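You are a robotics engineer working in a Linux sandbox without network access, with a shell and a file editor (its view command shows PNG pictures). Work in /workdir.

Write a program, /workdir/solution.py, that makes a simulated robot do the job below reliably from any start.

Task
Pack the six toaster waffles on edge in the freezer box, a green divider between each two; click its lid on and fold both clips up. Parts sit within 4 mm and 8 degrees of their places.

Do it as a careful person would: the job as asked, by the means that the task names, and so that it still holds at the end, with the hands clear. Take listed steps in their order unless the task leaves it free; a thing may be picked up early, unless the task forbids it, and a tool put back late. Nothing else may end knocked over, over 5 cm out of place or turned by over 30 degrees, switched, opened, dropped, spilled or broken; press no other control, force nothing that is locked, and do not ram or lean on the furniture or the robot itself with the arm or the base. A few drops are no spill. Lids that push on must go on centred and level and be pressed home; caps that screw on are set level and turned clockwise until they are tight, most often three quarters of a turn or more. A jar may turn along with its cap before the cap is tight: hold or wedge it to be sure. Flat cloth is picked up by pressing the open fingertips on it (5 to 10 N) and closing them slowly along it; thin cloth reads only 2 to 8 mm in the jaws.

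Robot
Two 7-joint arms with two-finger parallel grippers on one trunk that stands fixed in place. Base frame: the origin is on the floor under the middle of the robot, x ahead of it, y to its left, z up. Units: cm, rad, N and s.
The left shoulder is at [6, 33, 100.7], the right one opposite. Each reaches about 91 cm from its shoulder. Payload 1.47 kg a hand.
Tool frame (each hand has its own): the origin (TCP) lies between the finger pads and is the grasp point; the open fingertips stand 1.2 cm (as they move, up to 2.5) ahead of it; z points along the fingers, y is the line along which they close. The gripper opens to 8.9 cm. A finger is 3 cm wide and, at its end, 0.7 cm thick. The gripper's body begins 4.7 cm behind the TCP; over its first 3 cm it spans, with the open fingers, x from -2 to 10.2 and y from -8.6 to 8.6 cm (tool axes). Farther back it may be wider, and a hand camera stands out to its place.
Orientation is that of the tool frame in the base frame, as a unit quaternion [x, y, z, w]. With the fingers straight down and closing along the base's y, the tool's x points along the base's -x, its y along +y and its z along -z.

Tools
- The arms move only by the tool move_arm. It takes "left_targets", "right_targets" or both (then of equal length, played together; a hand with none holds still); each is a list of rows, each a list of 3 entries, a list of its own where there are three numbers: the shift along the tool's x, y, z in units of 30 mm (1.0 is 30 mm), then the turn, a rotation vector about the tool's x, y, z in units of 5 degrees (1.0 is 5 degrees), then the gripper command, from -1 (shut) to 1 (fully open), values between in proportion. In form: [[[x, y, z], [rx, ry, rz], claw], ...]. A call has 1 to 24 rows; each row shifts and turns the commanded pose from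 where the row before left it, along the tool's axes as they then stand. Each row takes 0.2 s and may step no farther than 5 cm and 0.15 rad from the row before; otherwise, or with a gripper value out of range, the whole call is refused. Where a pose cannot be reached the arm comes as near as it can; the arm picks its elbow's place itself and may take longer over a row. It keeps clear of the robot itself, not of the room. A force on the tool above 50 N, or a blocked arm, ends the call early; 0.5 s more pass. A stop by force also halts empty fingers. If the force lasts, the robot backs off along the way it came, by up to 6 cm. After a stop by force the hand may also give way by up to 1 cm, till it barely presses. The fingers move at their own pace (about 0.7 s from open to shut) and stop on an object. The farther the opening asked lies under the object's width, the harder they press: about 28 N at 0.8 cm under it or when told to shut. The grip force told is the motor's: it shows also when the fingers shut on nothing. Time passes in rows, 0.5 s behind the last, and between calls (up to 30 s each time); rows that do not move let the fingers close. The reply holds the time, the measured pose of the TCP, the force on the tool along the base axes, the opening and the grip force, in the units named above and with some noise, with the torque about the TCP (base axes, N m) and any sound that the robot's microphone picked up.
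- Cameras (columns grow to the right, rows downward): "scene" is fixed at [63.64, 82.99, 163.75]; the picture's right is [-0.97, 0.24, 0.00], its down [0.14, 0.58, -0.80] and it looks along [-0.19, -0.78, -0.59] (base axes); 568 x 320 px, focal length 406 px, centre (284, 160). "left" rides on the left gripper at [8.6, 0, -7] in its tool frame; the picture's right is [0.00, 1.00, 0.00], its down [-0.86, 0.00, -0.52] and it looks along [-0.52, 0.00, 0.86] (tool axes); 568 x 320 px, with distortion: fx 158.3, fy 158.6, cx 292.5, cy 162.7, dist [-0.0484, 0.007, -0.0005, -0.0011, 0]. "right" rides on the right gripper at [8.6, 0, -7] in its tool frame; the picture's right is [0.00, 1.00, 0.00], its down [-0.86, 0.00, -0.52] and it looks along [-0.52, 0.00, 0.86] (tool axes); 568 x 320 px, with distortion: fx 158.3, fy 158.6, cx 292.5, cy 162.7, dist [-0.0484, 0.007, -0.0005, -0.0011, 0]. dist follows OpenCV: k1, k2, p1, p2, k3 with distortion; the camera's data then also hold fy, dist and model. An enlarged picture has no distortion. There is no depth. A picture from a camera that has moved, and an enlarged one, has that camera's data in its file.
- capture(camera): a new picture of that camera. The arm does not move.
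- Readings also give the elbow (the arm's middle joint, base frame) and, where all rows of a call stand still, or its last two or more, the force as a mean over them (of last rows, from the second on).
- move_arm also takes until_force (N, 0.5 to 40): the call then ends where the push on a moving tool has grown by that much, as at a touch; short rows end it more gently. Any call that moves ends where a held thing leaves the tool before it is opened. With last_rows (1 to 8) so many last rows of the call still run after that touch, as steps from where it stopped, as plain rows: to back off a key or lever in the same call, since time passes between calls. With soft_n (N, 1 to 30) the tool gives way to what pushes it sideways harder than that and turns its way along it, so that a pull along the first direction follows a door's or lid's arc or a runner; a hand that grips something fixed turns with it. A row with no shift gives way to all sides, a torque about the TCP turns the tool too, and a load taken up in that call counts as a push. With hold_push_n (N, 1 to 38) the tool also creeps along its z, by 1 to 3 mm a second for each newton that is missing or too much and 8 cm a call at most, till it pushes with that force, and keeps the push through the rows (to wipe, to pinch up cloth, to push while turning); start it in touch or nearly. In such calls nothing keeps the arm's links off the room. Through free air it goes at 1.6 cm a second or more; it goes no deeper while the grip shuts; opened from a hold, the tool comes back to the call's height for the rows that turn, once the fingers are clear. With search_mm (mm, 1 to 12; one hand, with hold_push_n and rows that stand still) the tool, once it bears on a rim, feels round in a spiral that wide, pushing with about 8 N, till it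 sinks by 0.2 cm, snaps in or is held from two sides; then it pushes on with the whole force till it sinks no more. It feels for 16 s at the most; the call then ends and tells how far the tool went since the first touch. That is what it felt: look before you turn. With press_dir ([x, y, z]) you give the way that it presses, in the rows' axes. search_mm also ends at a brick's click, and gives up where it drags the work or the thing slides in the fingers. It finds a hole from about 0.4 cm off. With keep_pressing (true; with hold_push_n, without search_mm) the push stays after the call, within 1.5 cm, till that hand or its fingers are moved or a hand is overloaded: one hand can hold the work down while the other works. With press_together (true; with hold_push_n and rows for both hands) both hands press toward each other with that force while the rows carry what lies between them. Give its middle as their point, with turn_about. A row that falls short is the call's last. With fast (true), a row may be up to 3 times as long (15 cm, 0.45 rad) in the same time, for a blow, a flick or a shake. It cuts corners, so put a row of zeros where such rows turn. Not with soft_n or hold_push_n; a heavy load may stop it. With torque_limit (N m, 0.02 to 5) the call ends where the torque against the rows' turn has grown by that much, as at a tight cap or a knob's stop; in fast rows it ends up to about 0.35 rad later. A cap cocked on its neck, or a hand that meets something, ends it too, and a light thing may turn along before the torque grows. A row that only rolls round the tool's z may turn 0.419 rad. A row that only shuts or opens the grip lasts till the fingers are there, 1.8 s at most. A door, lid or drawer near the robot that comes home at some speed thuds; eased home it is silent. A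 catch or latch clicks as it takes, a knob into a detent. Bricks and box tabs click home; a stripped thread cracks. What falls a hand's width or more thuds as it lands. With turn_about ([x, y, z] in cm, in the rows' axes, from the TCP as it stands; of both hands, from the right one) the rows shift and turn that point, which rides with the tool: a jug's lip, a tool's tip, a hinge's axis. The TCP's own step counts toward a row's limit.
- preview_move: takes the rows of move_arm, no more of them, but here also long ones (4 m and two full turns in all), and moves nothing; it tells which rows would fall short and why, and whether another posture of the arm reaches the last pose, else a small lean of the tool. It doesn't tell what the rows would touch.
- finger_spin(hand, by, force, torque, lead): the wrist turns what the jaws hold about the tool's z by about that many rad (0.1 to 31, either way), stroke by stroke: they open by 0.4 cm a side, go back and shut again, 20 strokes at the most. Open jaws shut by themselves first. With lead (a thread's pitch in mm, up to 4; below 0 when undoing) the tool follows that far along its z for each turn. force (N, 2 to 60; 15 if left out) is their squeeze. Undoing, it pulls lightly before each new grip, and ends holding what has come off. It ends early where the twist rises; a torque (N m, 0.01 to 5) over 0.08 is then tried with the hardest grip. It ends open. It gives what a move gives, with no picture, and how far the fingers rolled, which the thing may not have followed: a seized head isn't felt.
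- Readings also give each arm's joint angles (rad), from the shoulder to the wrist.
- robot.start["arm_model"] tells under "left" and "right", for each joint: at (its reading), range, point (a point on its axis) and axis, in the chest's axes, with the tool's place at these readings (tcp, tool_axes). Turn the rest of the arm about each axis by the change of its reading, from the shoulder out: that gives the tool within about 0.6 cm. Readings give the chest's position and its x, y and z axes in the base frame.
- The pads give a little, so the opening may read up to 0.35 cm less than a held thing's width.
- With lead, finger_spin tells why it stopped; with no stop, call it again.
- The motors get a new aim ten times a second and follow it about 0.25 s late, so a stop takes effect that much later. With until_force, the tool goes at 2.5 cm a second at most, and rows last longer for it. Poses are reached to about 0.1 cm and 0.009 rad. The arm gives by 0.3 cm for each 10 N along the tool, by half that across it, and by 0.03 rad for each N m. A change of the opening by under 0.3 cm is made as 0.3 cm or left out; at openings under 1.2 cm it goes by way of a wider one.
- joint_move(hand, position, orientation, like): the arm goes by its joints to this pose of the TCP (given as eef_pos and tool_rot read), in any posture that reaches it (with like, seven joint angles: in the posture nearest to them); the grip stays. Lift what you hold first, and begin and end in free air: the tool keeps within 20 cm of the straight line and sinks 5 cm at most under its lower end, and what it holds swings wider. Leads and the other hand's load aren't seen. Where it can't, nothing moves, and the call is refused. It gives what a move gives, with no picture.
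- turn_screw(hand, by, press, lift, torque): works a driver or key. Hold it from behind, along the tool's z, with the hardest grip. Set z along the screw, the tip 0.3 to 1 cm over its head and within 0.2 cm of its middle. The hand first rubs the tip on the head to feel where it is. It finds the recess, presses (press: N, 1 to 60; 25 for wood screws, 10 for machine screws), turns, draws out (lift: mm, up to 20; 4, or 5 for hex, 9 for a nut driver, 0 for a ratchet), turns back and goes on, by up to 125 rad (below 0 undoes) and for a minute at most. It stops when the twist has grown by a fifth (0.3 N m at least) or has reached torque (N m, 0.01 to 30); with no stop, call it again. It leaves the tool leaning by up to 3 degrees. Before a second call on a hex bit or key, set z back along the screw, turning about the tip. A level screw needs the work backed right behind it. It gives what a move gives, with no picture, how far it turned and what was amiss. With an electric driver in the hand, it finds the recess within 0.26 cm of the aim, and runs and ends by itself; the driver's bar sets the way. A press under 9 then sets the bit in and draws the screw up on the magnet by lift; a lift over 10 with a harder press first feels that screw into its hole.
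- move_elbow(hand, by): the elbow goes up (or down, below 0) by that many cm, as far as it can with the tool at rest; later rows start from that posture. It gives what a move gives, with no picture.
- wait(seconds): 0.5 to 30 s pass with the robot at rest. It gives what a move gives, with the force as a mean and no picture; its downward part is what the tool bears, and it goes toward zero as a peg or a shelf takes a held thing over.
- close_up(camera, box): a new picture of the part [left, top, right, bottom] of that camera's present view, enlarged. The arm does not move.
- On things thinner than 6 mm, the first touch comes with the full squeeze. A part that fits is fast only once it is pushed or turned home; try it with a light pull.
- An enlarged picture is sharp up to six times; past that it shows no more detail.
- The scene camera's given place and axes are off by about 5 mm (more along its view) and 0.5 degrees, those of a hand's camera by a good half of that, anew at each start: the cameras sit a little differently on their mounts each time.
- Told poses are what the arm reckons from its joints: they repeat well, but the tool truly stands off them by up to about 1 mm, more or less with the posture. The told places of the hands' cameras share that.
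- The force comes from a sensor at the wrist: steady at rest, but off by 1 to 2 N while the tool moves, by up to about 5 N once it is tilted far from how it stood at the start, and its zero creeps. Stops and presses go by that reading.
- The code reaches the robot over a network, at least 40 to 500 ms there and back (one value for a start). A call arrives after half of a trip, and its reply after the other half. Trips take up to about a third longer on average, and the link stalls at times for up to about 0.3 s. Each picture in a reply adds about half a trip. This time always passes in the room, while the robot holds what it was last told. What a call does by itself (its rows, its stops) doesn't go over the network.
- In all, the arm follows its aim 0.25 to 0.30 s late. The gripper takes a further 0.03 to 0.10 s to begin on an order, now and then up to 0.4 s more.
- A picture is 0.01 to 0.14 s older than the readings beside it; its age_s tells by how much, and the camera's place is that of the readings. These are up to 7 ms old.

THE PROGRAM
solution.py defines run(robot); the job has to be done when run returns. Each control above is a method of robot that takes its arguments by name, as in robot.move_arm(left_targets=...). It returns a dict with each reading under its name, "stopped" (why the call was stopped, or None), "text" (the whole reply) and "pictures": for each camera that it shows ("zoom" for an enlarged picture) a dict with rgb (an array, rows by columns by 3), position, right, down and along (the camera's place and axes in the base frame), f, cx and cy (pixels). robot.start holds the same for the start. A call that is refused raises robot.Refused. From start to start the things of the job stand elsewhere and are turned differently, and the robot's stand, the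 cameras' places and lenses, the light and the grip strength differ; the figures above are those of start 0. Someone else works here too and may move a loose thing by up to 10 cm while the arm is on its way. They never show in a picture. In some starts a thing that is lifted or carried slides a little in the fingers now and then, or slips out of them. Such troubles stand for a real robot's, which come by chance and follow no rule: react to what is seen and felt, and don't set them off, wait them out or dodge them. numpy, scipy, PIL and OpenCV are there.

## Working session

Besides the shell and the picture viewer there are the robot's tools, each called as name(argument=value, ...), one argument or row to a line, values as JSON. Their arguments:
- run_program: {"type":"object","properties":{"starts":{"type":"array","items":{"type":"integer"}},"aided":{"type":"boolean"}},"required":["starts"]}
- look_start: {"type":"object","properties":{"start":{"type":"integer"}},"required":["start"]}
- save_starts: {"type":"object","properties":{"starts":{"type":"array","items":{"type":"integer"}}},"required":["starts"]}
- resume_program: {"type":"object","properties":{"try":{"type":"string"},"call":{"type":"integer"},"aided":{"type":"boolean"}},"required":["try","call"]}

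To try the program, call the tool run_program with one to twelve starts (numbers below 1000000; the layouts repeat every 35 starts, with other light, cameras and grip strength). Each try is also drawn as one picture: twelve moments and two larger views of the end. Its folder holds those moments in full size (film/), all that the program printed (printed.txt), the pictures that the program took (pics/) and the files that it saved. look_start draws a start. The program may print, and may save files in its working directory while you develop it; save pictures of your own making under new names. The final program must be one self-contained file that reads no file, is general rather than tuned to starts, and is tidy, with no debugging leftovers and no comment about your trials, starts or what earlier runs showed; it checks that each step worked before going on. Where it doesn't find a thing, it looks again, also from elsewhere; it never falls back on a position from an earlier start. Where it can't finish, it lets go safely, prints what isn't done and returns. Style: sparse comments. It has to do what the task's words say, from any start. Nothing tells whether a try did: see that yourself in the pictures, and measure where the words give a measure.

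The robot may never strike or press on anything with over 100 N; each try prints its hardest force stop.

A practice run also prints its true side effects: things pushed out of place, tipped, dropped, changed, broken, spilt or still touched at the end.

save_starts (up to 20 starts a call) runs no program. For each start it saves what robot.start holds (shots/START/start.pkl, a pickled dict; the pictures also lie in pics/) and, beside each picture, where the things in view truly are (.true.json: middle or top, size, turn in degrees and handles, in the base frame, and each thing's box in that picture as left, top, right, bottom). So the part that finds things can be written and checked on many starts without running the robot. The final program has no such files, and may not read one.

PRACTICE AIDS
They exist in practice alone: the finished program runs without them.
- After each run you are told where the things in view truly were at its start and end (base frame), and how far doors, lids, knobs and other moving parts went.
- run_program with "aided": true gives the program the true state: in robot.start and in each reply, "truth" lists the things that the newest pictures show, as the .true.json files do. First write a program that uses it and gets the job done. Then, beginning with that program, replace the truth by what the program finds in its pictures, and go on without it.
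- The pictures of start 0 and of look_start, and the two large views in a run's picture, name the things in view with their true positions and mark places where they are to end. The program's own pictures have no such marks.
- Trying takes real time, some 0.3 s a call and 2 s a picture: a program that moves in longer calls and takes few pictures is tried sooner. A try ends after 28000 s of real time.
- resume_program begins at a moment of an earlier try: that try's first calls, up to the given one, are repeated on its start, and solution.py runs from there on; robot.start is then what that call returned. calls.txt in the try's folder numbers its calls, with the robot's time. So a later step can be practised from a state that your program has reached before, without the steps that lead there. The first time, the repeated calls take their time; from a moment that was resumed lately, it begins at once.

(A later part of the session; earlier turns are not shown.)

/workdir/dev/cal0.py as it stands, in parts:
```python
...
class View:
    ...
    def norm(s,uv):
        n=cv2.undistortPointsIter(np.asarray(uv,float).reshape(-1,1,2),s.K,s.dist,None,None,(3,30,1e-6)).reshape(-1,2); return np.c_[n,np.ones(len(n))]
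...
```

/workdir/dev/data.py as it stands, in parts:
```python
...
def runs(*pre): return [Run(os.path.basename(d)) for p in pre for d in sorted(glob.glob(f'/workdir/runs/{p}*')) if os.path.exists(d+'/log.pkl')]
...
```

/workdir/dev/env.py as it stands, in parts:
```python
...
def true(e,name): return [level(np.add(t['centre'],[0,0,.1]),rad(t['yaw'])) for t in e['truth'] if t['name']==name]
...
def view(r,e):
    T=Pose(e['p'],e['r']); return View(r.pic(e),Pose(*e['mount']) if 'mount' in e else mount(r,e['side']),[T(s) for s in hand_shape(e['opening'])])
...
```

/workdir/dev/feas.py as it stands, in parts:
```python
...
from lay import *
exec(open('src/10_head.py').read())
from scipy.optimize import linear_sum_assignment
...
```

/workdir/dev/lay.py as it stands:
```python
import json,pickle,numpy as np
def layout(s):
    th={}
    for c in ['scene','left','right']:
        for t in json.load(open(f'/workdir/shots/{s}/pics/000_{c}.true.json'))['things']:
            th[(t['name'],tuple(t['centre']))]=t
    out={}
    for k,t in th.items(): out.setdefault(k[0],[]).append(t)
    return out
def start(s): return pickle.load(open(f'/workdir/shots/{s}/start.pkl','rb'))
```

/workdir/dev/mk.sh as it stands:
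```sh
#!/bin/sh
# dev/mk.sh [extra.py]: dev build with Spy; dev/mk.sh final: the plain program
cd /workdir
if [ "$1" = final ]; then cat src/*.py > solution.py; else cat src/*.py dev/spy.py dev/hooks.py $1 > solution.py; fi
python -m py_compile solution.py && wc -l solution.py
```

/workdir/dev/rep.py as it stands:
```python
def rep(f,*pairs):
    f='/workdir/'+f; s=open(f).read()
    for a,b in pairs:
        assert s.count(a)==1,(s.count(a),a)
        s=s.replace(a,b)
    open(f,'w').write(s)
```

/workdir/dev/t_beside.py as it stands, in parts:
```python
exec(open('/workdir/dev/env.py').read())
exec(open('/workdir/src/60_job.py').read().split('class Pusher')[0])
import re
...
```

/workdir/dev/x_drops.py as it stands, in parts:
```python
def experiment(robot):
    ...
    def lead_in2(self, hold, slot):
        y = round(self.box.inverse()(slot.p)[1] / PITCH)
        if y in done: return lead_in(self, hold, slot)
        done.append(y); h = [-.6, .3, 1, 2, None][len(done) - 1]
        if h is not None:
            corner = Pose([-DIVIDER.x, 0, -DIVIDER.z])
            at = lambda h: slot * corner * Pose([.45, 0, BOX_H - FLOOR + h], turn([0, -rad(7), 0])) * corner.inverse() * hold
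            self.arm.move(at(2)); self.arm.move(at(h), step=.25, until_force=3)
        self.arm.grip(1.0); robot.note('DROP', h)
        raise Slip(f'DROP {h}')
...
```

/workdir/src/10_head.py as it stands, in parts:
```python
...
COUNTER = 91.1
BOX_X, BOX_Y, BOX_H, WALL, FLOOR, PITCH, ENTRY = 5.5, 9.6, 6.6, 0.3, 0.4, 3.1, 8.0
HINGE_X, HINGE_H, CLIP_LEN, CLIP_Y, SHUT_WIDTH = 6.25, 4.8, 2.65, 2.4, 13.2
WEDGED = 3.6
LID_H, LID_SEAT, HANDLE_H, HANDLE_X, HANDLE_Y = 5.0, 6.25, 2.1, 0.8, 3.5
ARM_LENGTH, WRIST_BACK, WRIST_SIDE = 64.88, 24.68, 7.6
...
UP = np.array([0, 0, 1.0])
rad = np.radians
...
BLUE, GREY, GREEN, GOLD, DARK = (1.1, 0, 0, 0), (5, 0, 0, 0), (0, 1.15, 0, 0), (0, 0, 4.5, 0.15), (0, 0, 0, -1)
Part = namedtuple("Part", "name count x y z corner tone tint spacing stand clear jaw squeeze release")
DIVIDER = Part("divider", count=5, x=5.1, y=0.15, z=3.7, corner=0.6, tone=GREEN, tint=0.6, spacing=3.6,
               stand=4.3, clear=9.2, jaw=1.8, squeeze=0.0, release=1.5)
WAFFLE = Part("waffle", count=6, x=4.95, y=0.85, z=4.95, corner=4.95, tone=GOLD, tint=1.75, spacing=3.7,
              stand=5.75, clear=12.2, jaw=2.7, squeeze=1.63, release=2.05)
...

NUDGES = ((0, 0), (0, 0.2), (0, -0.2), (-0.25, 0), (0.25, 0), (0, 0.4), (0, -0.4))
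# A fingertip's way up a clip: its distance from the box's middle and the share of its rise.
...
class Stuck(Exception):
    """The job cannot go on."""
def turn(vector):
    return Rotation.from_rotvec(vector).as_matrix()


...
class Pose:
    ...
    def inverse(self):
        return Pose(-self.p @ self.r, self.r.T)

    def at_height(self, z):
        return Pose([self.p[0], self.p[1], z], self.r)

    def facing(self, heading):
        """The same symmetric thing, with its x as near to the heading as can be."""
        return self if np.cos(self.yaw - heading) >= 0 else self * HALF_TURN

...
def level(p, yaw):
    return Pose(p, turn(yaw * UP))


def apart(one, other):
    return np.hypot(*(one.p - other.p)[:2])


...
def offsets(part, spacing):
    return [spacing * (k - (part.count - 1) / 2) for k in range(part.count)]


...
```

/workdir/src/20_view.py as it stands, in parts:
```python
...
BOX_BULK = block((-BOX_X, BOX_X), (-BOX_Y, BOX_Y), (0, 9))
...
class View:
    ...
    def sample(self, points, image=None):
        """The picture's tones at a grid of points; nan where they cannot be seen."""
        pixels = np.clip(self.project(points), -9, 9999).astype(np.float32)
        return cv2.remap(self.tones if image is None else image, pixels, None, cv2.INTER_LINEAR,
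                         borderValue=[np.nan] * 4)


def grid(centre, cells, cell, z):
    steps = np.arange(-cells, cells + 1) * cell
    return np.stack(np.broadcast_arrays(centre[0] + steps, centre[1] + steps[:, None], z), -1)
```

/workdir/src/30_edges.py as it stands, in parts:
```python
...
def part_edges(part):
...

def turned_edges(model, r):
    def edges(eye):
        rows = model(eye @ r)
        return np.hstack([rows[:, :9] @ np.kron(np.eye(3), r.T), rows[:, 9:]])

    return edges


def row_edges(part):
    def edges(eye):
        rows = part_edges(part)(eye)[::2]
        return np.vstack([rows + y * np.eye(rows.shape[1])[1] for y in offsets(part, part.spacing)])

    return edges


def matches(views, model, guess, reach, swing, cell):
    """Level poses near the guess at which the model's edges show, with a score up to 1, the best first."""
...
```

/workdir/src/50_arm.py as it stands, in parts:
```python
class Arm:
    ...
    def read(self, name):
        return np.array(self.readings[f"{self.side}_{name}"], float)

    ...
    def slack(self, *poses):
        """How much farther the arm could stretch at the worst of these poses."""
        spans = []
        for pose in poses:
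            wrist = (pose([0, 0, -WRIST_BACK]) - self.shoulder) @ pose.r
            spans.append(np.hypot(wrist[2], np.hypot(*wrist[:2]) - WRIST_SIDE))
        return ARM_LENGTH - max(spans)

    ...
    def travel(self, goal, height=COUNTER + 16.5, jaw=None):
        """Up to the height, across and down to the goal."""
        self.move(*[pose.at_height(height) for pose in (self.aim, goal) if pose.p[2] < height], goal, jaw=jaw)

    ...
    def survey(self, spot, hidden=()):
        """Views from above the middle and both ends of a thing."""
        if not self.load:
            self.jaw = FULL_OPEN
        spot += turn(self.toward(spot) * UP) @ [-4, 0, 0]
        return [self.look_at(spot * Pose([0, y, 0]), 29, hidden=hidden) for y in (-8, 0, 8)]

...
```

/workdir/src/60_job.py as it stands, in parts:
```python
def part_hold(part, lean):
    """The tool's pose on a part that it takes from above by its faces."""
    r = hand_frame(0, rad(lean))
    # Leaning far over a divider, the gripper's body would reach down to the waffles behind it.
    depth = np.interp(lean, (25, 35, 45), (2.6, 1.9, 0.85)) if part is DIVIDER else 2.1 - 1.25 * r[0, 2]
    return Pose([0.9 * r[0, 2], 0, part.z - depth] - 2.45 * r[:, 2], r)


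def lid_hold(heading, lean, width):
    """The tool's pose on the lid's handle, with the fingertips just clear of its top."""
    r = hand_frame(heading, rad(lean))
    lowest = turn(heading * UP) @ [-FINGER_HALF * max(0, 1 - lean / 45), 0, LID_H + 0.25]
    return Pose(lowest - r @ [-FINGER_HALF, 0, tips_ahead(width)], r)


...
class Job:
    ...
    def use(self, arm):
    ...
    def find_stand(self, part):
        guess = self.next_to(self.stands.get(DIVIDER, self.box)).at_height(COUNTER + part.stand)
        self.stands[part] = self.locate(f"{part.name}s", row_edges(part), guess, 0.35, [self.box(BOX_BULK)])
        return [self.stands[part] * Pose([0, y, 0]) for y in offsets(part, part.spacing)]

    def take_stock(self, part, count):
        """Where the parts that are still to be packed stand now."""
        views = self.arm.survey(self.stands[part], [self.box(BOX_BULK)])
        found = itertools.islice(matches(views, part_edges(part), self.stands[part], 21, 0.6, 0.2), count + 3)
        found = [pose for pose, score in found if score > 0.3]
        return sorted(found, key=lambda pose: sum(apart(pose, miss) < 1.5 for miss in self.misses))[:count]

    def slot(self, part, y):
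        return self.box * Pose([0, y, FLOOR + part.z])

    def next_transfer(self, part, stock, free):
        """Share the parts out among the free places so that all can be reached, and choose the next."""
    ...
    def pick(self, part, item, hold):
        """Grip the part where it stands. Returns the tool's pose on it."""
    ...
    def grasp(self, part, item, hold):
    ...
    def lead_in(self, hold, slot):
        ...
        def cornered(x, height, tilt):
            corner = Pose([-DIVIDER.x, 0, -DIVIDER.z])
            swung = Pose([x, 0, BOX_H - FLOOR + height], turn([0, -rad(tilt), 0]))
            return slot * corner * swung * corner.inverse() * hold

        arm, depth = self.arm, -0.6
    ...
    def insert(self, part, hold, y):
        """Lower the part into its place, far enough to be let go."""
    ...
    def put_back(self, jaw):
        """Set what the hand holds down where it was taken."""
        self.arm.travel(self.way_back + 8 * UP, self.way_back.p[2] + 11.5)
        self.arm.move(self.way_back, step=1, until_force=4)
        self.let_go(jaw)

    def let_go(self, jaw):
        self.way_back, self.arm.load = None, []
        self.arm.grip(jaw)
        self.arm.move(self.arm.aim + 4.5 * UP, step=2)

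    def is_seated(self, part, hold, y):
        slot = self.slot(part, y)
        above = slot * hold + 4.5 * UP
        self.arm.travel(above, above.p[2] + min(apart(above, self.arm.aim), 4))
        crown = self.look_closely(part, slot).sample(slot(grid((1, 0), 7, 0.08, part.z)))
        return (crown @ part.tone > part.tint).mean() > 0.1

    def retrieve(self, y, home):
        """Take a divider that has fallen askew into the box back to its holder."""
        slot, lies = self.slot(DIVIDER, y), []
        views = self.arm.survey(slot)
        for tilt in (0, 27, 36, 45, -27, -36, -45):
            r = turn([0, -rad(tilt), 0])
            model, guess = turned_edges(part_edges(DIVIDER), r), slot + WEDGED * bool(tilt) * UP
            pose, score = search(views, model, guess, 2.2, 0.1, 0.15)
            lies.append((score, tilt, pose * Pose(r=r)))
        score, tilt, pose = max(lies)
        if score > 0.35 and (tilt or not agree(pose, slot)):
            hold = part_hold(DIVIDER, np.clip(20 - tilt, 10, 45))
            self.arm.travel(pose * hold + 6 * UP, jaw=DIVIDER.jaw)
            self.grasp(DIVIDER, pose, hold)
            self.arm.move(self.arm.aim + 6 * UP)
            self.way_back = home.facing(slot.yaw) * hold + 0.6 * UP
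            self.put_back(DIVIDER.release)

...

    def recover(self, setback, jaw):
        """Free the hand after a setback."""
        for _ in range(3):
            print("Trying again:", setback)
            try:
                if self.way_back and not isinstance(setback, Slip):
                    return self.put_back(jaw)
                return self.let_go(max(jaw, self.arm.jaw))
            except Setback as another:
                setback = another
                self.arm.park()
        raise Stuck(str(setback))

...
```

View /workdir/v/a.png

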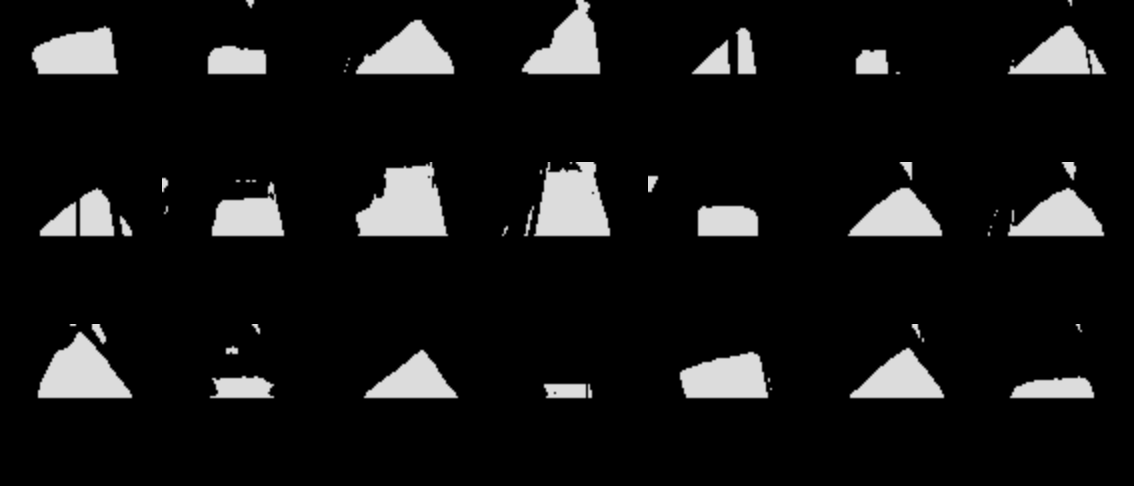

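```bash
cd /workdir; for th in .5 .7; do echo TH $th; TH=$th python dev/t_hull2.py 024 | cut -c1-75; done
```

```text
TH .5
024_start2008
  true [-0.5  0.   8.7] 16  seen [-0.8 -0.2  8.8] 12 score 0.93 others [] 0
  true [-0.7  0.   5.5] 90  seen [-0.8 -0.4  5.6] 87 score 0.86 others [(np
  true [-0.1  0.   8.4] 37  seen [ 0.  -0.4  8.6] 36 score 0.96 others [(np
  true [-0.2 -0.7  8.4] 35  seen [ 0.2 -0.4  9.6] 48 score 0.76 others [(np
024_start2015
  true [0.8 0.  7.6] 42  seen [1.  0.  6.1] -60 score 0.51 others [] 0.4s
  true [-0.8 -0.   5.5] 90  seen [-1.5  0.   5.4] -42 score 0.66 others [(n
  true [ 0.6 -0.1  7.6] 38  seen [0.2 0.  7.8] 39 score 0.68 others [(np.fl
  true [0.5 0.1 7.6] 38  seen [1.  0.2 6.8] -60 score 0.60 others [(np.floa
024_start2016
  true [0.5 0.  5.5] 90  seen [0.2 0.2 6.1] 90 score 0.94 others [] 0.4s
  true [-0.5  0.   8.7] 17  seen [-0.5  0.2  9.4] 24 score 0.86 others [(np
  true [-0.4 -0.1  8.9] 10  seen [-0.2  0.   9.6] 15 score 0.86 others [(np
024_start2030
  true [-0.2  0.   5.5] 90  seen [-0.5  0.   6.4] 84 score 0.85 others [] 0
  true [0.6 0.  7.6] 40  seen [0.2 0.  8.1] 42 score 0.91 others [(np.float
  true [0.5 0.  7.6] 39  seen [0.2 0.  8.1] 39 score 0.90 others [(np.float
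  true [0.1 0.3 0.5] 90  seen [0.8 0.4 9.6] -51 score 0.87 others [(np.floa
  true [-0.   0.   4.4] 0  seen [-0.5  0.4  5.1] 93 score 0.77 others [(np.
024_start2034
  true [0.5 0.  7.6] 38  seen [0.5 0.2 7.6] 39 score 0.97 others [] 0.4s
  true [ 0.  -0.1  4.1] 0  seen [0.  0.  5.4] -15 score 0.37 others [(np.fl
  true [-0.5 -0.1  8.8] 13  seen [-0.5  0.   9.1] 15 score 0.95 others [(np
  true [0.5 0.  7.6] 39  seen [0.5 0.  7.8] 39 score 0.95 others [(np.float
  true [0.  3.  4.1] 0  seen [0.  0.6 6.1] 6 score 0.91 others [(np.float64
TH .7
024_start2008
  true [-0.5  0.   8.7] 16  seen [ 0.5 -0.2  7.6] 102 score 0.82 others [] 
  true [-0.7  0.   5.5] 90  seen [-0.5 -0.2  5.6] 87 score 0.65 others [(np
  true [-0.1  0.   8.4] 37  seen [ 0.  -0.4  8.4] 39 score 0.95 others [(np
  true [-0.2 -0.7  8.4] 35  seen [ 0.2 -0.4  9.6] 48 score 0.75 others [(np
024_start2015
  true [0.8 0.  7.6] 42  seen [-0.8  0.2  4.8] -51 score 0.44 others [] 0.4
  true [-0.8 -0.   5.5] 90  seen [-1.8  0.   5.1] -48 score 0.62 others [(n
  true [ 0.6 -0.1  7.6] 38  seen [0.2 0.  7.6] 39 score 0.47 others [(np.fl
  true [0.5 0.1 7.6] 38  seen [0.5 0.2 6.1] -69 score 0.50 others [(np.floa
024_start2016
  true [0.5 0.  5.5] 90  seen [0.8 0.2 6.1] 96 score 0.93 others [] 0.4s
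  true [-0.5  0.   8.7] 17  seen [-0.5  0.   8.8] 15 score 0.95 others [(np
  true [-0.4 -0.1  8.9] 10  seen [-0.5  0.2  9.6] 9 score 0.94 others [(np.
024_start2030
  true [-0.2  0.   5.5] 90  seen [-0.2  0.   5.8] 84 score 0.84 others [] 0
  true [0.6 0.  7.6] 40  seen [-1.  -0.2  6.1] 39 score 0.81 others [(np.fl
  true [0.5 0.  7.6] 39  seen [-1.5 -0.2  5.8] 39 score 0.82 others [(np.fl
  true [0.1 0.3 0.5] 90  seen [0.8 0.4 9.4] -51 score 0.89 others [(np.floa
  true [-0.   0.   4.4] 0  seen [0.8 0.6 5.4] -42 score 0.75 others [(np.fl
024_start2034
  true [0.5 0.  7.6] 38  seen [1.2 0.2 6.6] -54 score 0.78 others [] 0.4s
  true [ 0.  -0.1  4.1] 0  seen [-0.8  0.   3.6] -75 score 0.10 others [(np
  true [-0.5 -0.1  8.8] 13  seen [-0.5  0.   8.8] 15 score 0.95 others [(np
  true [0.5 0.  7.6] 39  seen [0.5 0.  7.8] 39 score 0.88 others [(np.float
  true [0.  3.  4.1] 0  seen [0.  0.6 5.8] 6 score 0.91 others [(np.float64
```

```bash
cd /workdir && cat > dev/t_hull3.py <<'E'
exec(open('/workdir/dev/env.py').read())
P=float(os.environ.get('P',2)); ZC=float(os.environ.get('ZC',3.9))
ASKEW = ((0, 0, 0), (14, -0.5, 4.7), (39, 0.5, 3.5), (90, 0.5, 1.4))
def askew_divider(views, slot):
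    points = grid((0, 11), 28, 0.25, 0)[:28, :, [0, 2, 1]]
    green = np.fmax(np.fmin.reduce([view.sample(slot(points)) @ GREEN for view in views]), 0) ** P
    lies = []
    for (tilt, x, z), side in itertools.product(ASKEW[1:], (1, -1)):
        lie = Pose([side * x, 0, z], turn([0, -side * rad(tilt), 0]))
        inside = (abs(lie.inverse()(points)) < [DIVIDER.x, 1, DIVIDER.z + .2]).all(-1)
        lies.append((round(green[inside].sum() / np.sqrt(inside.sum() * (green ** 2).sum()),2), round(float(green[inside].mean()**(1/P)),2), side * tilt))
    return [(float(a),b,c) for a,b,c in sorted(lies)[::-1][:2]]
for r in runs(*sys.argv[1:]):
    L=open(r.dir+'/log.txt').read().split('\n'); print(r.name)
    for i,l in enumerate(L):
        if not l.startswith('# DROP'): continue
        j=next(k for k in range(i,len(L)) if L[k].startswith('# retrieve'))
        K=[int(m.split()[-1]) for m in L[i:j] if ' pic ' in m][:3]
        E=[[e for e in r.log if e.get('note') and e['pic']==k][0] for k in K]; e=E[0]
        b=true(e,'freezer box')[0].at_height(COUNTER).facing(-.7); y=float(L[j].split()[3])
        D=[(b.inverse()(np.add(t['centre'],[0,0,.1])),t) for t in e['truth'] if t['name']=='divider']
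        p,t=min(D,key=lambda d:np.hypot(d[0][0],d[0][1]-y))
        print('  true',(p-[0,y,0]).round(1),t.get('tilt'),' seen',['%.2f %.2f %d'%x for x in askew_divider([view(r,e) for e in E],b*Pose([0,y,4.1]))])
E
for p in 2 3; do echo P $p; P=$p python dev/t_hull3.py 024; done
```

```text
P 2
024_start2008
  true [-0.5  0.   8.7] 16  seen ['0.93 0.57 14', '0.82 0.53 -14']
  true [-0.7  0.   5.5] 90  seen ['0.84 0.39 -90', '0.78 0.33 -39']
  true [-0.1  0.   8.4] 37  seen ['0.92 1.03 39', '0.83 0.90 14']
  true [-0.2 -0.7  8.4] 35  seen ['0.74 0.97 39', '0.72 0.88 14']
024_start2015
  true [0.8 0.  7.6] 42  seen ['0.75 0.49 39', '0.69 0.54 -90']
  true [-0.8 -0.   5.5] 90  seen ['0.70 0.55 -90', '0.67 0.46 -39']
  true [ 0.6 -0.1  7.6] 38  seen ['0.84 0.67 39', '0.71 0.56 14']
  true [0.5 0.1 7.6] 38  seen ['0.73 0.52 -90', '0.73 0.44 39']
024_start2016
  true [0.5 0.  5.5] 90  seen ['0.89 0.94 90', '0.81 0.89 -90']
  true [-0.5  0.   8.7] 17  seen ['0.96 0.94 14', '0.84 0.88 -14']
  true [-0.4 -0.1  8.9] 10  seen ['0.95 0.97 14', '0.85 0.92 -14']
024_start2030
  true [-0.2  0.   5.5] 90  seen ['0.86 0.80 -90', '0.81 0.77 90']
  true [0.6 0.  7.6] 40  seen ['0.93 0.85 39', '0.84 0.75 14']
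  true [0.5 0.  7.6] 39  seen ['0.93 0.87 39', '0.83 0.76 -14']
  true [0.1 0.3 0.5] 90  seen ['0.86 1.04 -14', '0.82 1.01 14']
  true [-0.   0.   4.4] 0  seen ['0.63 0.54 -90', '0.58 0.52 90']
024_start2034
  true [0.5 0.  7.6] 38  seen ['0.94 0.77 39', '0.80 0.65 14']
  true [ 0.  -0.1  4.1] 0  seen ['0.57 0.35 90', '0.56 0.35 -90']
  true [-0.5 -0.1  8.8] 13  seen ['0.96 0.84 14', '0.78 0.75 -14']
  true [0.5 0.  7.6] 39  seen ['0.95 0.86 39', '0.82 0.74 14']
  true [0.  3.  4.1] 0  seen ['0.44 0.31 90', '0.34 0.24 39']
P 3
024_start2008
  true [-0.5  0.   8.7] 16  seen ['0.90 0.58 14', '0.80 0.55 -14']
  true [-0.7  0.   5.5] 90  seen ['0.82 0.40 -90', '0.75 0.35 -39']
  true [-0.1  0.   8.4] 37  seen ['0.91 1.04 39', '0.81 0.95 14']
  true [-0.2 -0.7  8.4] 35  seen ['0.73 1.01 39', '0.70 0.95 14']
024_start2015
  true [0.8 0.  7.6] 42  seen ['0.69 0.53 39', '0.66 0.58 -90']
  true [-0.8 -0.   5.5] 90  seen ['0.66 0.60 -90', '0.61 0.53 -39']
  true [ 0.6 -0.1  7.6] 38  seen ['0.78 0.69 39', '0.64 0.61 -14']
  true [0.5 0.1 7.6] 38  seen ['0.69 0.55 -90', '0.65 0.49 39']
024_start2016
  true [0.5 0.  5.5] 90  seen ['0.89 0.94 90', '0.81 0.91 -90']
  true [-0.5  0.   8.7] 17  seen ['0.96 0.95 14', '0.84 0.91 -14']
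  true [-0.4 -0.1  8.9] 10  seen ['0.95 0.97 14', '0.85 0.94 -14']
024_start2030
  true [-0.2  0.   5.5] 90  seen ['0.86 0.80 -90', '0.82 0.79 90']
  true [0.6 0.  7.6] 40  seen ['0.92 0.86 39', '0.82 0.79 14']
  true [0.5 0.  7.6] 39  seen ['0.92 0.88 39', '0.81 0.80 -14']
  true [0.1 0.3 0.5] 90  seen ['0.86 1.06 -14', '0.82 1.04 14']
  true [-0.   0.   4.4] 0  seen ['0.58 0.61 -90', '0.53 0.59 90']
024_start2034
  true [0.5 0.  7.6] 38  seen ['0.92 0.77 39', '0.78 0.70 14']
  true [ 0.  -0.1  4.1] 0  seen ['0.51 0.41 90', '0.50 0.41 -90']
  true [-0.5 -0.1  8.8] 13  seen ['0.95 0.84 14', '0.74 0.77 -14']
  true [0.5 0.  7.6] 39  seen ['0.94 0.87 39', '0.81 0.78 14']
  true [0.  3.  4.1] 0  seen ['0.37 0.40 90', '0.29 0.33 39']
```

```bash
cd /workdir; grep -H "^# take_stock" runs/02[0-4]*/log.txt | sed 's/runs.//; s/.log.txt//' | awk '{n=gsub(/</,"<"); print $1,$4,$5,"found",n}'; python dev/lay.py 2>/dev/null | head -40
```

```text
020_start1074:# waffle 3) found 3
020_start1074:# waffle 3) found 2
020_start1074:# waffle 2) found 2
020_start1074:# waffle 2) found 1
020_start1074:# waffle 1) found 1
020_start1082:# divider 4) found 3
020_start1082:# divider 4) found 3
020_start1082:# divider 4) found 3
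020_start1082:# divider 4) found 3
020_start1082:# divider 4) found 3
020_start1082:# divider 4) found 3
020_start1082:# divider 4) found 3
020_start1082:# divider 3) found 3
021_start2004:# divider 4) found 4
021_start2004:# waffle 6) found 6
021_start2004:# waffle 6) found 5
021_start2004:# waffle 5) found 5
021_start2004:# waffle 5) found 4
021_start2004:# waffle 4) found 4
021_start2004:# waffle 4) found 4
021_start2004:# waffle 4) found 4
021_start2004:# waffle 4) found 3
021_start2004:# waffle 3) found 3
021_start2004:# waffle 3) found 2
021_start2004:# waffle 2) found 2
021_start2004:# waffle 1) found 1
021_start2005:# divider 4) found 4
022_start2015:# divider 5) found 4
022_start2015:# divider 5) found 3
022_start2015:# divider 4) found 2
022_start2015:# divider 3) found 1
022_start2015:# divider 2) found 0
022_start2016:# divider 2) found 1
022_start2016:# divider 1) found 0
022_start2018:# divider 1) found 0
022_start2024:# divider 1) found 1
023_start2029:# divider 2) found 2
023_start2029:# waffle 5) found 5
023_start2029:# waffle 5) found 5
023_start2029:# waffle 5) found 5
023_start2029:# waffle 5) found 5
023_start2029:# waffle 5) found 5
023_start2029:# waffle 5) found 5
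023_start2029:# waffle 5) found 5
023_start2029:# waffle 5) found 5
023_start2029:# waffle 5) found 5
023_start2029:# waffle 5) found 5
023_start2029:# waffle 5) found 5
023_start2029:# waffle 5) found 5
023_start2030:# divider 2) found 2
023_start2030:# waffle 5) found 5
023_start2030:# waffle 5) found 5
023_start2031:# divider 2) found 2
023_start2031:# waffle 2) found 2
023_start2031:# waffle 1) found 1
023_start2034:# divider 2) found 2
024_start2015:# divider 5) found 5
024_start2015:# divider 3) found 3
024_start2015:# divider 2) found 2
024_start2030:# divider 3) found 3
024_start2034:# divider 5) found 5
024_start2034:# divider 2) found 2
```

```bash
cd /workdir && cat dev/t_seat2.py; cat dev/rep.py; cat dev/x_faults.py
```

```text
# colour features of the is_seated pictures, by the true state
exec(open('/workdir/dev/env.py').read())
import re,collections
P=lambda s:(lambda w:level([float(x) for x in w[:3]],rad(float(w[3][1:]))))(s.split())
out=collections.defaultdict(list)
for r in runs(*sys.argv[1:]):
    L=open(r.dir+'/log.txt').read().split('\n')
    for i,l in enumerate(L):
        if not l.startswith('# is_seated') or 'RAISED' in l: continue
        part=WAFFLE if 'waffle' in l else DIVIDER
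        slot=P(re.findall(r'<(.*?)>',[m for m in L[:i] if m.startswith('# look_closely')][-1])[0])
        k=[int(m.split()[-1]) for m in L[:i] if 'close_up' in m][-1]
        e=[e for e in r.log if e.get('note') and e['pic']==k][0]; v=view(r,e)
        there=any(np.linalg.norm(t.p-slot.p)<.7 for t in true(e,'toaster waffle' if part is WAFFLE else 'divider'))
        pose,s=search([v],part_edges(part),slot,.5,.07,.15)
        crown=v.sample(pose(block(np.linspace(0,2,9),[0],[part.z-.1]))[None])[0]
        rim=v.sample(slot(block([BOX_X-.15],np.linspace(-1,1,9),[BOX_H-FLOOR-part.z]))[None])[0]
        c,w=np.nanmedian(crown,0),np.nanmedian(rim,0)
        out[part.name,there].append([(v.sample(slot(grid((1,0),7,.08,part.z)))@part.tone>part.tint).mean(),s,c@part.tone,(c-w)@part.tone,w[0]-c[0]])
for k,o in sorted(out.items()):
    o=np.sort(np.array(o),0); print(k,len(o),'min',o[0],o[1],'max',o[-2],o[-1])
def rep(f,*pairs):
    f='/workdir/'+f; s=open(f).read()
    for a,b in pairs:
        assert s.count(a)==1,(s.count(a),a)
        s=s.replace(a,b)
    open(f,'w').write(s)

def experiment(robot):
    rng = np.random.default_rng(int(abs(robot.start['left_eef_pos'][0]) * 100))
    def off(pose, lo=2, hi=10):
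        a, d = rng.uniform(0, 6.3), rng.uniform(lo, hi)
        robot.note('FAULT shift %.1f' % d); print('FAULT shift %.1f' % d)
        return pose * level([d * np.cos(a), d * np.sin(a), 0], rng.uniform(-.2, .2))
    n = dict(pick=0, lid=0, fold=0, carry=0)
    pick, carry, pick_lid, fold, close_lid, shut_clips, again = Job.pick, Job.carry, Job.pick_lid, Job.fold, Job.close_lid, Job.shut_clips, Job.press_lid_again
    def pick2(self, part, item, hold):
        n['pick'] += 1
        out = pick(self, part, item * Pose([rng.choice([-4, 4]), 1.8, 0]) if n['pick'] == 8 else item, hold)
        if n['pick'] in (2, 10): self.box = off(self.box)
        return out
    def carry2(self, *a):
        out = carry(self, *a)
        if n['pick'] in (4, 11): raise Setback('FAULT put back')
        return out
    def pick_lid2(self, *a):
        out = pick_lid(self, *a); n['lid'] += 1
        if n['lid'] == 1: self.box = off(self.box, 1.2)
        return out
    def close_lid2(self):
        self.lid = self.lid + (self.arm.shoulder - self.lid.p) * [.05, .05, 0]; self.lid = off(self.lid, 1, 3); close_lid(self)
    def shut_clips2(self):
        self.box = off(self.box); self.readings['sounds'] += 'pop'; shut_clips(self)
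    def again2(self):
        again(self); self.readings['sounds'] += 'snap'
    def fold2(self, plan):
        for p in plan: p.arm.travel(p.above, COUNTER + 18, jaw=0)
        for p in plan:
            print('open?', p.inward, p.leans, p.roll, p.sees_clip_open())
            p.arm.look(self.lid(LID_BULK * [1.25, 1.15, 1]))
        fold(self, plan)
    Job.pick, Job.carry, Job.pick_lid, Job.fold, Job.close_lid, Job.shut_clips, Job.press_lid_again = pick2, carry2, pick_lid2, fold2, close_lid2, shut_clips2, again2
    _run(robot)
```

```bash
cd /workdir && cat > dev/t_seat3.py <<'E'
# profile features of the is_seated pictures: own slot (true state) and the empty neighbours
exec(open('/workdir/dev/env.py').read())
import re,collections
P=lambda s:(lambda w:level([float(x) for x in w[:3]],rad(float(w[3][1:]))))(s.split())
out=collections.defaultdict(list)
for r in runs(*sys.argv[1:]):
    L=open(r.dir+'/log.txt').read().split('\n')
    for i,l in enumerate(L):
        if not l.startswith('# is_seated') or 'RAISED' in l: continue
        part=WAFFLE if 'waffle' in l else DIVIDER
        try: slot=P(re.findall(r'<(.*?)>',[m for m in L[:i] if m.startswith('# look_closely')][-1])[0])
        except IndexError: continue
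        k=[int(m.split()[-1]) for m in L[:i] if 'close_up' in m][-1]
        e=[e for e in r.log if e.get('note') and e['pic']==k][0]; v=view(r,e)
        there=any(np.linalg.norm(t.p-slot.p)<.7 for t in true(e,'toaster waffle' if part is WAFFLE else 'divider'))
        c=v.sample(slot(grid((1,0),7,.08,part.z)))@part.tone
        p=np.nan_to_num(c).mean(1)
        out[part.name,there].append([(c>part.tint).mean(),p.max(),p.max()-p.min(),np.isnan(c).mean()])
for k,o in sorted(out.items()):
    o=np.sort(np.array(o),0); print(k,len(o),'\n min',*o[:4],'\n max',*o[-6:])
E
python dev/t_seat3.py 020 021 022 023
```

```text
('divider', False) 12 
 min [ 0.   -0.02  0.01  0.  ] [ 0.   -0.    0.01  0.  ] [0.   0.   0.02 0.  ] [0.   0.02 0.02 0.  ] 
 max [0.   0.16 0.03 0.  ] [0.   0.17 0.04 0.  ] [0.   0.22 0.04 0.  ] [0.   0.24 0.06 0.  ] [0.14 0.58 0.09 0.  ] [0.4  1.05 0.97 0.  ]
('divider', True) 134 
 min [0.14 0.95 0.54 0.  ] [0.14 0.98 0.58 0.  ] [0.15 0.99 0.59 0.  ] [0.16 0.99 0.6  0.  ] 
 max [0.33 1.13 1.13 0.  ] [0.44 1.13 1.13 0.  ] [0.46 1.13 1.14 0.  ] [0.48 1.13 1.14 0.  ] [0.48 1.13 1.14 0.  ] [0.63 1.14 1.14 0.  ]
('waffle', False) 26 
 min [0.   0.95 0.02 0.  ] [0.   0.99 0.03 0.  ] [0.   1.03 0.04 0.  ] [0.   1.04 0.04 0.  ] 
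 max [0.   1.17 0.07 0.  ] [0.   1.17 0.07 0.  ] [0.   1.17 0.08 0.  ] [0.   1.18 0.09 0.  ] [0.   1.25 0.14 0.  ] [0.   1.29 0.14 0.  ]
('waffle', True) 137 
 min [0.98 2.67 0.16 0.  ] [1.   2.73 0.21 0.  ] [1.   2.73 0.22 0.  ] [1.   2.75 0.23 0.  ] 
 max [1.   3.35 0.85 0.  ] [1.   3.41 1.   0.  ] [1.   3.56 1.08 0.  ] [1.   3.64 1.21 0.  ] [1.   3.76 1.29 0.  ] [1.   3.85 1.4  0.  ]
```

```bash
cd /workdir && cp -r src dev/src_v3 && python - <<'E'
exec(open('dev/rep.py').read())
rep('src/10_head.py',
("WEDGED = 3.6\n",""),
("tint=0.6,","tint=0.77,"),("tint=1.75,","tint=1.9,"),
("NUDGES = (","""# Tilt, shift and rise of a divider that has fallen into its slot: on the rim, on a corner, on end.
ASKEW = ((14, -0.5, 4.7), (39, 0.5, 3.5), (90, 0.5, 1.4), (-14, 0.5, 4.7), (-39, -0.5, 3.5), (90, -0.5, 1.4))
NUDGES = ("""))
s=open('src/30_edges.py').read()
a=s.index('def turned_edges'); b=s.index('def row_edges')
open('src/30_edges.py','w').write(s[:a]+s[b:])
s=open('src/60_job.py').read()
a=s.index('    def retrieve('); b=s.index('    def recover(')
s=s[:a]+'''    def askew_divider(self, slot):
        """The tilt and pose of a divider that sticks out of the slot, if one does."""
        points = grid((0, 11), 28, 0.25, 0)[:28, :, [0, 2, 1]]
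        greens = [view.sample(slot(points)) @ GREEN for view in self.arm.survey(slot)]
        green, lies = np.fmax(np.fmin.reduce(greens), 0.05) ** 2, [(0.66, 0, None)]
        for lie in ASKEW:
            inside = green[(abs(askew(*lie).inverse()(points)) < [DIVIDER.x, 1, DIVIDER.z + 0.2]).all(-1)]
            if inside.mean() > 0.1:
                lies.append((inside.sum() / np.sqrt(inside.size) / np.linalg.norm(green), lie[0], slot * askew(*lie)))
        return max(lies, key=lambda lie: lie[0])[1:]

    def retrieve(self, slot, home):
        """Take a divider that has fallen askew into the slot back to its holder. Returns whether there was one."""
        for attempt in range(5):
            tilt, pose = self.askew_divider(slot)
            if not pose:
                return attempt > 0
            hold, goal = part_hold(DIVIDER, np.clip(33, 5 - tilt, 65 - tilt)), home.facing(slot.yaw)
            if tilt == 90:
                # The hand cannot turn it level in one go, so it is first stood on a corner.
                hold, goal = hold + [3.9, 0, 0], slot * askew(*ASKEW[1])
            if self.arm.slack(pose * hold + 3 * UP, goal * hold + 3 * UP) < 0.6:
                break
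            try:
                self.arm.travel(pose * hold + 8 * UP, jaw=DIVIDER.jaw)
                self.grasp(DIVIDER, pose, hold)
                self.way_back = goal * hold + 0.4 * UP
                self.put_back(DIVIDER.release)
            except Setback as setback:
                self.recover(setback, DIVIDER.release)
        raise Stuck("a divider lies askew in the box")

    def transfer(self, part, hold, item, y):
        """Move a part from where it stands to its place in the box. Returns whether it is there."""
        slot = None
        try:
            self.insert(part, self.pick(part, item, hold), y)
            self.let_go(part.release)
        except Setback as setback:
            slot = self.slot(part, y)
            self.recover(setback, part.release)
            if not isinstance(setback, Slip) or apart(self.arm.pose, slot) > 7:
                return False
            if part is DIVIDER and self.retrieve(slot, item):
                return False
            if not self.is_seated(part, hold, y):
                raise Stuck(f"a {part.name} has fallen where it cannot be taken up") from None
        return self.is_seated(part, hold, y)

    def pack(self, part):
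        self.use(self.arms[0])
        stock, free = self.find_stand(part), offsets(part, PITCH)
        for _ in range(part.count + 8):
            if len(stock) < len(free):
                stock = self.take_stock(part, len(free))
            arm, hold, item, y = self.next_transfer(part, stock, free)
            self.use(arm)
            if self.transfer(part, hold, item, y):
                free.remove(y)
            if not free:
                return
        raise Stuck(f"{len(free)} {part.name}s would not go in")

'''.replace("        slot = None\n","")+s[b:]
open('src/60_job.py','w').write(s)
rep('src/60_job.py',
("return (crown @ part.tone > part.tint).mean() > 0.1","return np.nan_to_num(crown @ part.tone).mean(1).max() > part.tint"),
("def lid_hold(",'''def askew(tilt, x, z):
    return Pose([x, 0, z], turn([0, -rad(tilt), 0]))


def lid_hold('''),
("""            swung = Pose([x, 0, BOX_H - FLOOR + height], turn([0, -rad(tilt), 0]))
            return slot * corner * swung * corner.inverse() * hold
""","""            return slot * corner * askew(tilt, x, BOX_H - FLOOR + height) * corner.inverse() * hold
"""),
("""        views = self.arm.survey(self.stands[part], [self.box(BOX_BULK)])
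        found = itertools.islice(matches(views, part_edges(part), self.stands[part], 21, 0.6, 0.2), count + 3)
        found = [pose for pose, score in found if score > 0.3]
        return sorted(found, key=lambda pose: sum(apart(pose, miss) < 1.5 for miss in self.misses))[:count]
""","""        for x, y in ((0, 0), (0, 8), (0, -8), (-7, 0), (7, 0)):
            spot = self.stands[part] * Pose([x, y, 0])
            found = matches(self.arm.survey(spot, [self.box(BOX_BULK)]), part_edges(part), spot, 21, 0.6, 0.2)
            found = [pose for pose, score in itertools.islice(found, count + 3) if score > 0.3]
            if len(found) >= count:
                return sorted(found, key=lambda pose: sum(apart(pose, miss) < 1.5 for miss in self.misses))[:count]
        raise Stuck(f"only {len(found)} of the {count} {part.name}s still to be packed stand ready")
"""))
E
dev/mk.sh dev/x_drops.py; grep -n "take_stock\|RAISED" runs/021_start2004/log.txt | cut -c1-260 | head -40
```

```text
1183 solution.py
81:# pick ( divider <49.08 -14.59 95.40 y-33.7 t0.0> <-0.40 0.00 3.47 y0.0 t15.0>) RAISED Setback('a divider is not where it was')
97:# take_stock ( divider 4) -> (<50.68 -13.20 95.40 y-27.4 t0.0> <55.88 -3.40 95.40 y-27.4 t0.0> <52.48 -9.60 95.40 y-27.4 t0.0> <54.48 -6.60 95.40 y-27.4 t0.0>)
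255:# carry ( waffle <-0.67 0.00 5.62 y0.0 t25.0> 7.75) RAISED Setback('the waffle is no longer in the fingers')
256:# insert ( waffle <-0.67 0.00 5.62 y0.0 t25.0> 7.75) RAISED Setback('the waffle is no longer in the fingers')
272:# take_stock ( waffle 6) -> (<44.86 5.78 96.85 y-42.6 t0.0> <37.06 -3.02 96.85 y-42.6 t0.0> <42.46 3.18 96.85 y-42.6 t0.0> <56.06 17.78 96.85 y-28.9 t0.0> <39.26 -0.22 96.85 y-42.6 t0.0> <47.06 8.78 96.85 y-35.8 t0.0>)
297:# pick ( waffle <56.06 17.78 96.85 y-28.9 t0.0> <-0.89 0.00 5.57 y0.0 t35.0>) RAISED Setback('a waffle is not where it was')
313:# take_stock ( waffle 6) -> (<44.46 5.78 96.85 y-49.5 t0.0> <39.46 -0.02 96.85 y-42.6 t0.0> <37.06 -2.42 96.85 y-49.5 t0.0> <42.06 2.58 96.85 y-39.2 t0.0> <47.26 8.18 96.85 y-39.2 t0.0>)
355:# take_stock ( waffle 5) -> (<44.86 5.78 96.85 y-42.6 t0.0> <41.86 2.58 96.85 y-42.6 t0.0> <39.86 0.38 96.85 y-42.6 t0.0> <47.26 7.98 96.85 y-39.2 t0.0> <55.86 17.78 96.85 y-25.4 t0.0>)
363:# pick ( waffle <55.86 17.78 96.85 y-25.4 t0.0> <-0.89 0.00 5.57 y0.0 t35.0>) RAISED Setback('a waffle is not where it was')
379:# take_stock ( waffle 5) -> (<44.46 5.78 96.85 y-49.5 t0.0> <39.46 -0.02 96.85 y-35.8 t0.0> <42.26 2.98 96.85 y-49.5 t0.0> <47.26 8.38 96.85 y-39.2 t0.0>)
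421:# take_stock ( waffle 4) -> (<42.46 3.18 96.85 y-42.6 t0.0> <44.86 5.98 96.85 y-39.2 t0.0> <46.66 8.38 96.85 y-42.6 t0.0> <56.06 17.78 96.85 y-28.9 t0.0>)
429:# pick ( waffle <56.06 17.78 96.85 y-28.9 t0.0> <-0.89 0.00 5.57 y0.0 t35.0>) RAISED Setback('a waffle is not where it was')
445:# take_stock ( waffle 4) -> (<44.46 5.78 96.85 y-49.5 t0.0> <42.26 2.98 96.85 y-42.6 t0.0> <47.26 8.18 96.85 y-35.8 t0.0> <38.06 -3.22 96.85 y-46.1 t0.0>)
453:# pick ( waffle <38.06 -3.22 96.85 y-46.1 t0.0> <-0.66 0.00 5.60 y0.0 t25.0>) RAISED Setback('a waffle is not where it was')
469:# take_stock ( waffle 4) -> (<42.46 3.18 96.85 y-42.6 t0.0> <44.86 5.98 96.85 y-39.2 t0.0> <46.66 8.38 96.85 y-42.6 t0.0> <55.86 17.78 96.85 y-25.4 t0.0>)
478:# pick ( waffle <55.86 17.78 96.85 y-25.4 t0.0> <-0.89 0.00 5.57 y0.0 t35.0>) RAISED Setback('a waffle is not where it was')
494:# take_stock ( waffle 4) -> (<44.46 5.78 96.85 y-49.5 t0.0> <47.26 8.18 96.85 y-39.2 t0.0> <42.26 2.98 96.85 y-42.6 t0.0>)
530:# take_stock ( waffle 3) -> (<44.86 5.98 96.85 y-39.2 t0.0> <46.66 8.38 96.85 y-42.6 t0.0> <56.06 17.78 96.85 y-28.9 t0.0>)
538:# pick ( waffle <56.06 17.78 96.85 y-28.9 t0.0> <-0.89 0.00 5.57 y0.0 t35.0>) RAISED Setback('a waffle is not where it was')
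554:# take_stock ( waffle 3) -> (<44.86 5.78 96.85 y-42.6 t0.0> <47.26 8.18 96.85 y-39.2 t0.0>)
590:# take_stock ( waffle 2) -> (<47.26 8.18 96.85 y-39.2 t0.0> <55.66 17.98 96.85 y-22.0 t0.0>)
625:# pick ( waffle <55.66 17.98 96.85 y-22.0 t0.0> <-1.10 0.00 5.47 y0.0 t45.0>) RAISED Setback('a waffle is not where it was')
641:# take_stock ( waffle 1) -> (<55.86 17.78 96.85 y-25.4 t0.0>)
642:# next_transfer ( waffle (<55.86 17.78 96.85 y-25.4 t0.0>) (7.75)) RAISED Stuck('no waffle stands within reach, and 1 more are needed')
643:# pack ( waffle) RAISED Stuck('no waffle stands within reach, and 1 more are needed')
```

```bash
cd /workdir && python - <<'E'
s=open('src/60_job.py').read()
a=s.index('    def transfer('); b=s.index('    def recover(')
s=s[:a]+'''    def transfer(self, part, stock, free):
        """Move the next part into the box. Returns the places that this has filled."""
        arm, hold, item, y = self.next_transfer(part, stock, free)
        try:
            self.use(arm)
            self.insert(part, self.pick(part, item, hold), y)
            self.let_go(part.release)
            return [y] if self.is_seated(part, hold, y) else []
        except Setback as setback:
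            self.recover(setback, part.release)
        slot = self.slot(part, y)
        if apart(arm.pose, slot) > 7 or (part is DIVIDER and self.retrieve(slot, item)):
            return []
        filled = [place for place in (free if part is WAFFLE else [y]) if self.is_seated(part, hold, place)]
        if len(filled) != 1:
            raise Stuck(f"a {part.name} has fallen where it cannot be taken up")
        return filled

    def pack(self, part):
        self.use(self.arms[0])
        stock, free = self.find_stand(part), offsets(part, PITCH)
        for _ in range(part.count + 8):
            if len(stock) < len(free):
                stock = self.take_stock(part, len(free))
            filled = self.transfer(part, stock, free)
            free = [y for y in free if y not in filled]
            if not free:
                return
        raise Stuck(f"{len(free)} {part.name}s would not go in")

'''+s[b:]
open('src/60_job.py','w').write(s)
E
sed -i 's/h = \[-.6, .3, 1, 2, None\]\[len(done) - 1\]/h = [-.6, .3, 1, 2, 99][len(done) - 1]\n        if h == 99: return lead_in(self, hold, slot)/' dev/x_drops.py; dev/mk.sh dev/x_drops.py
```

```text
1184 solution.py
```

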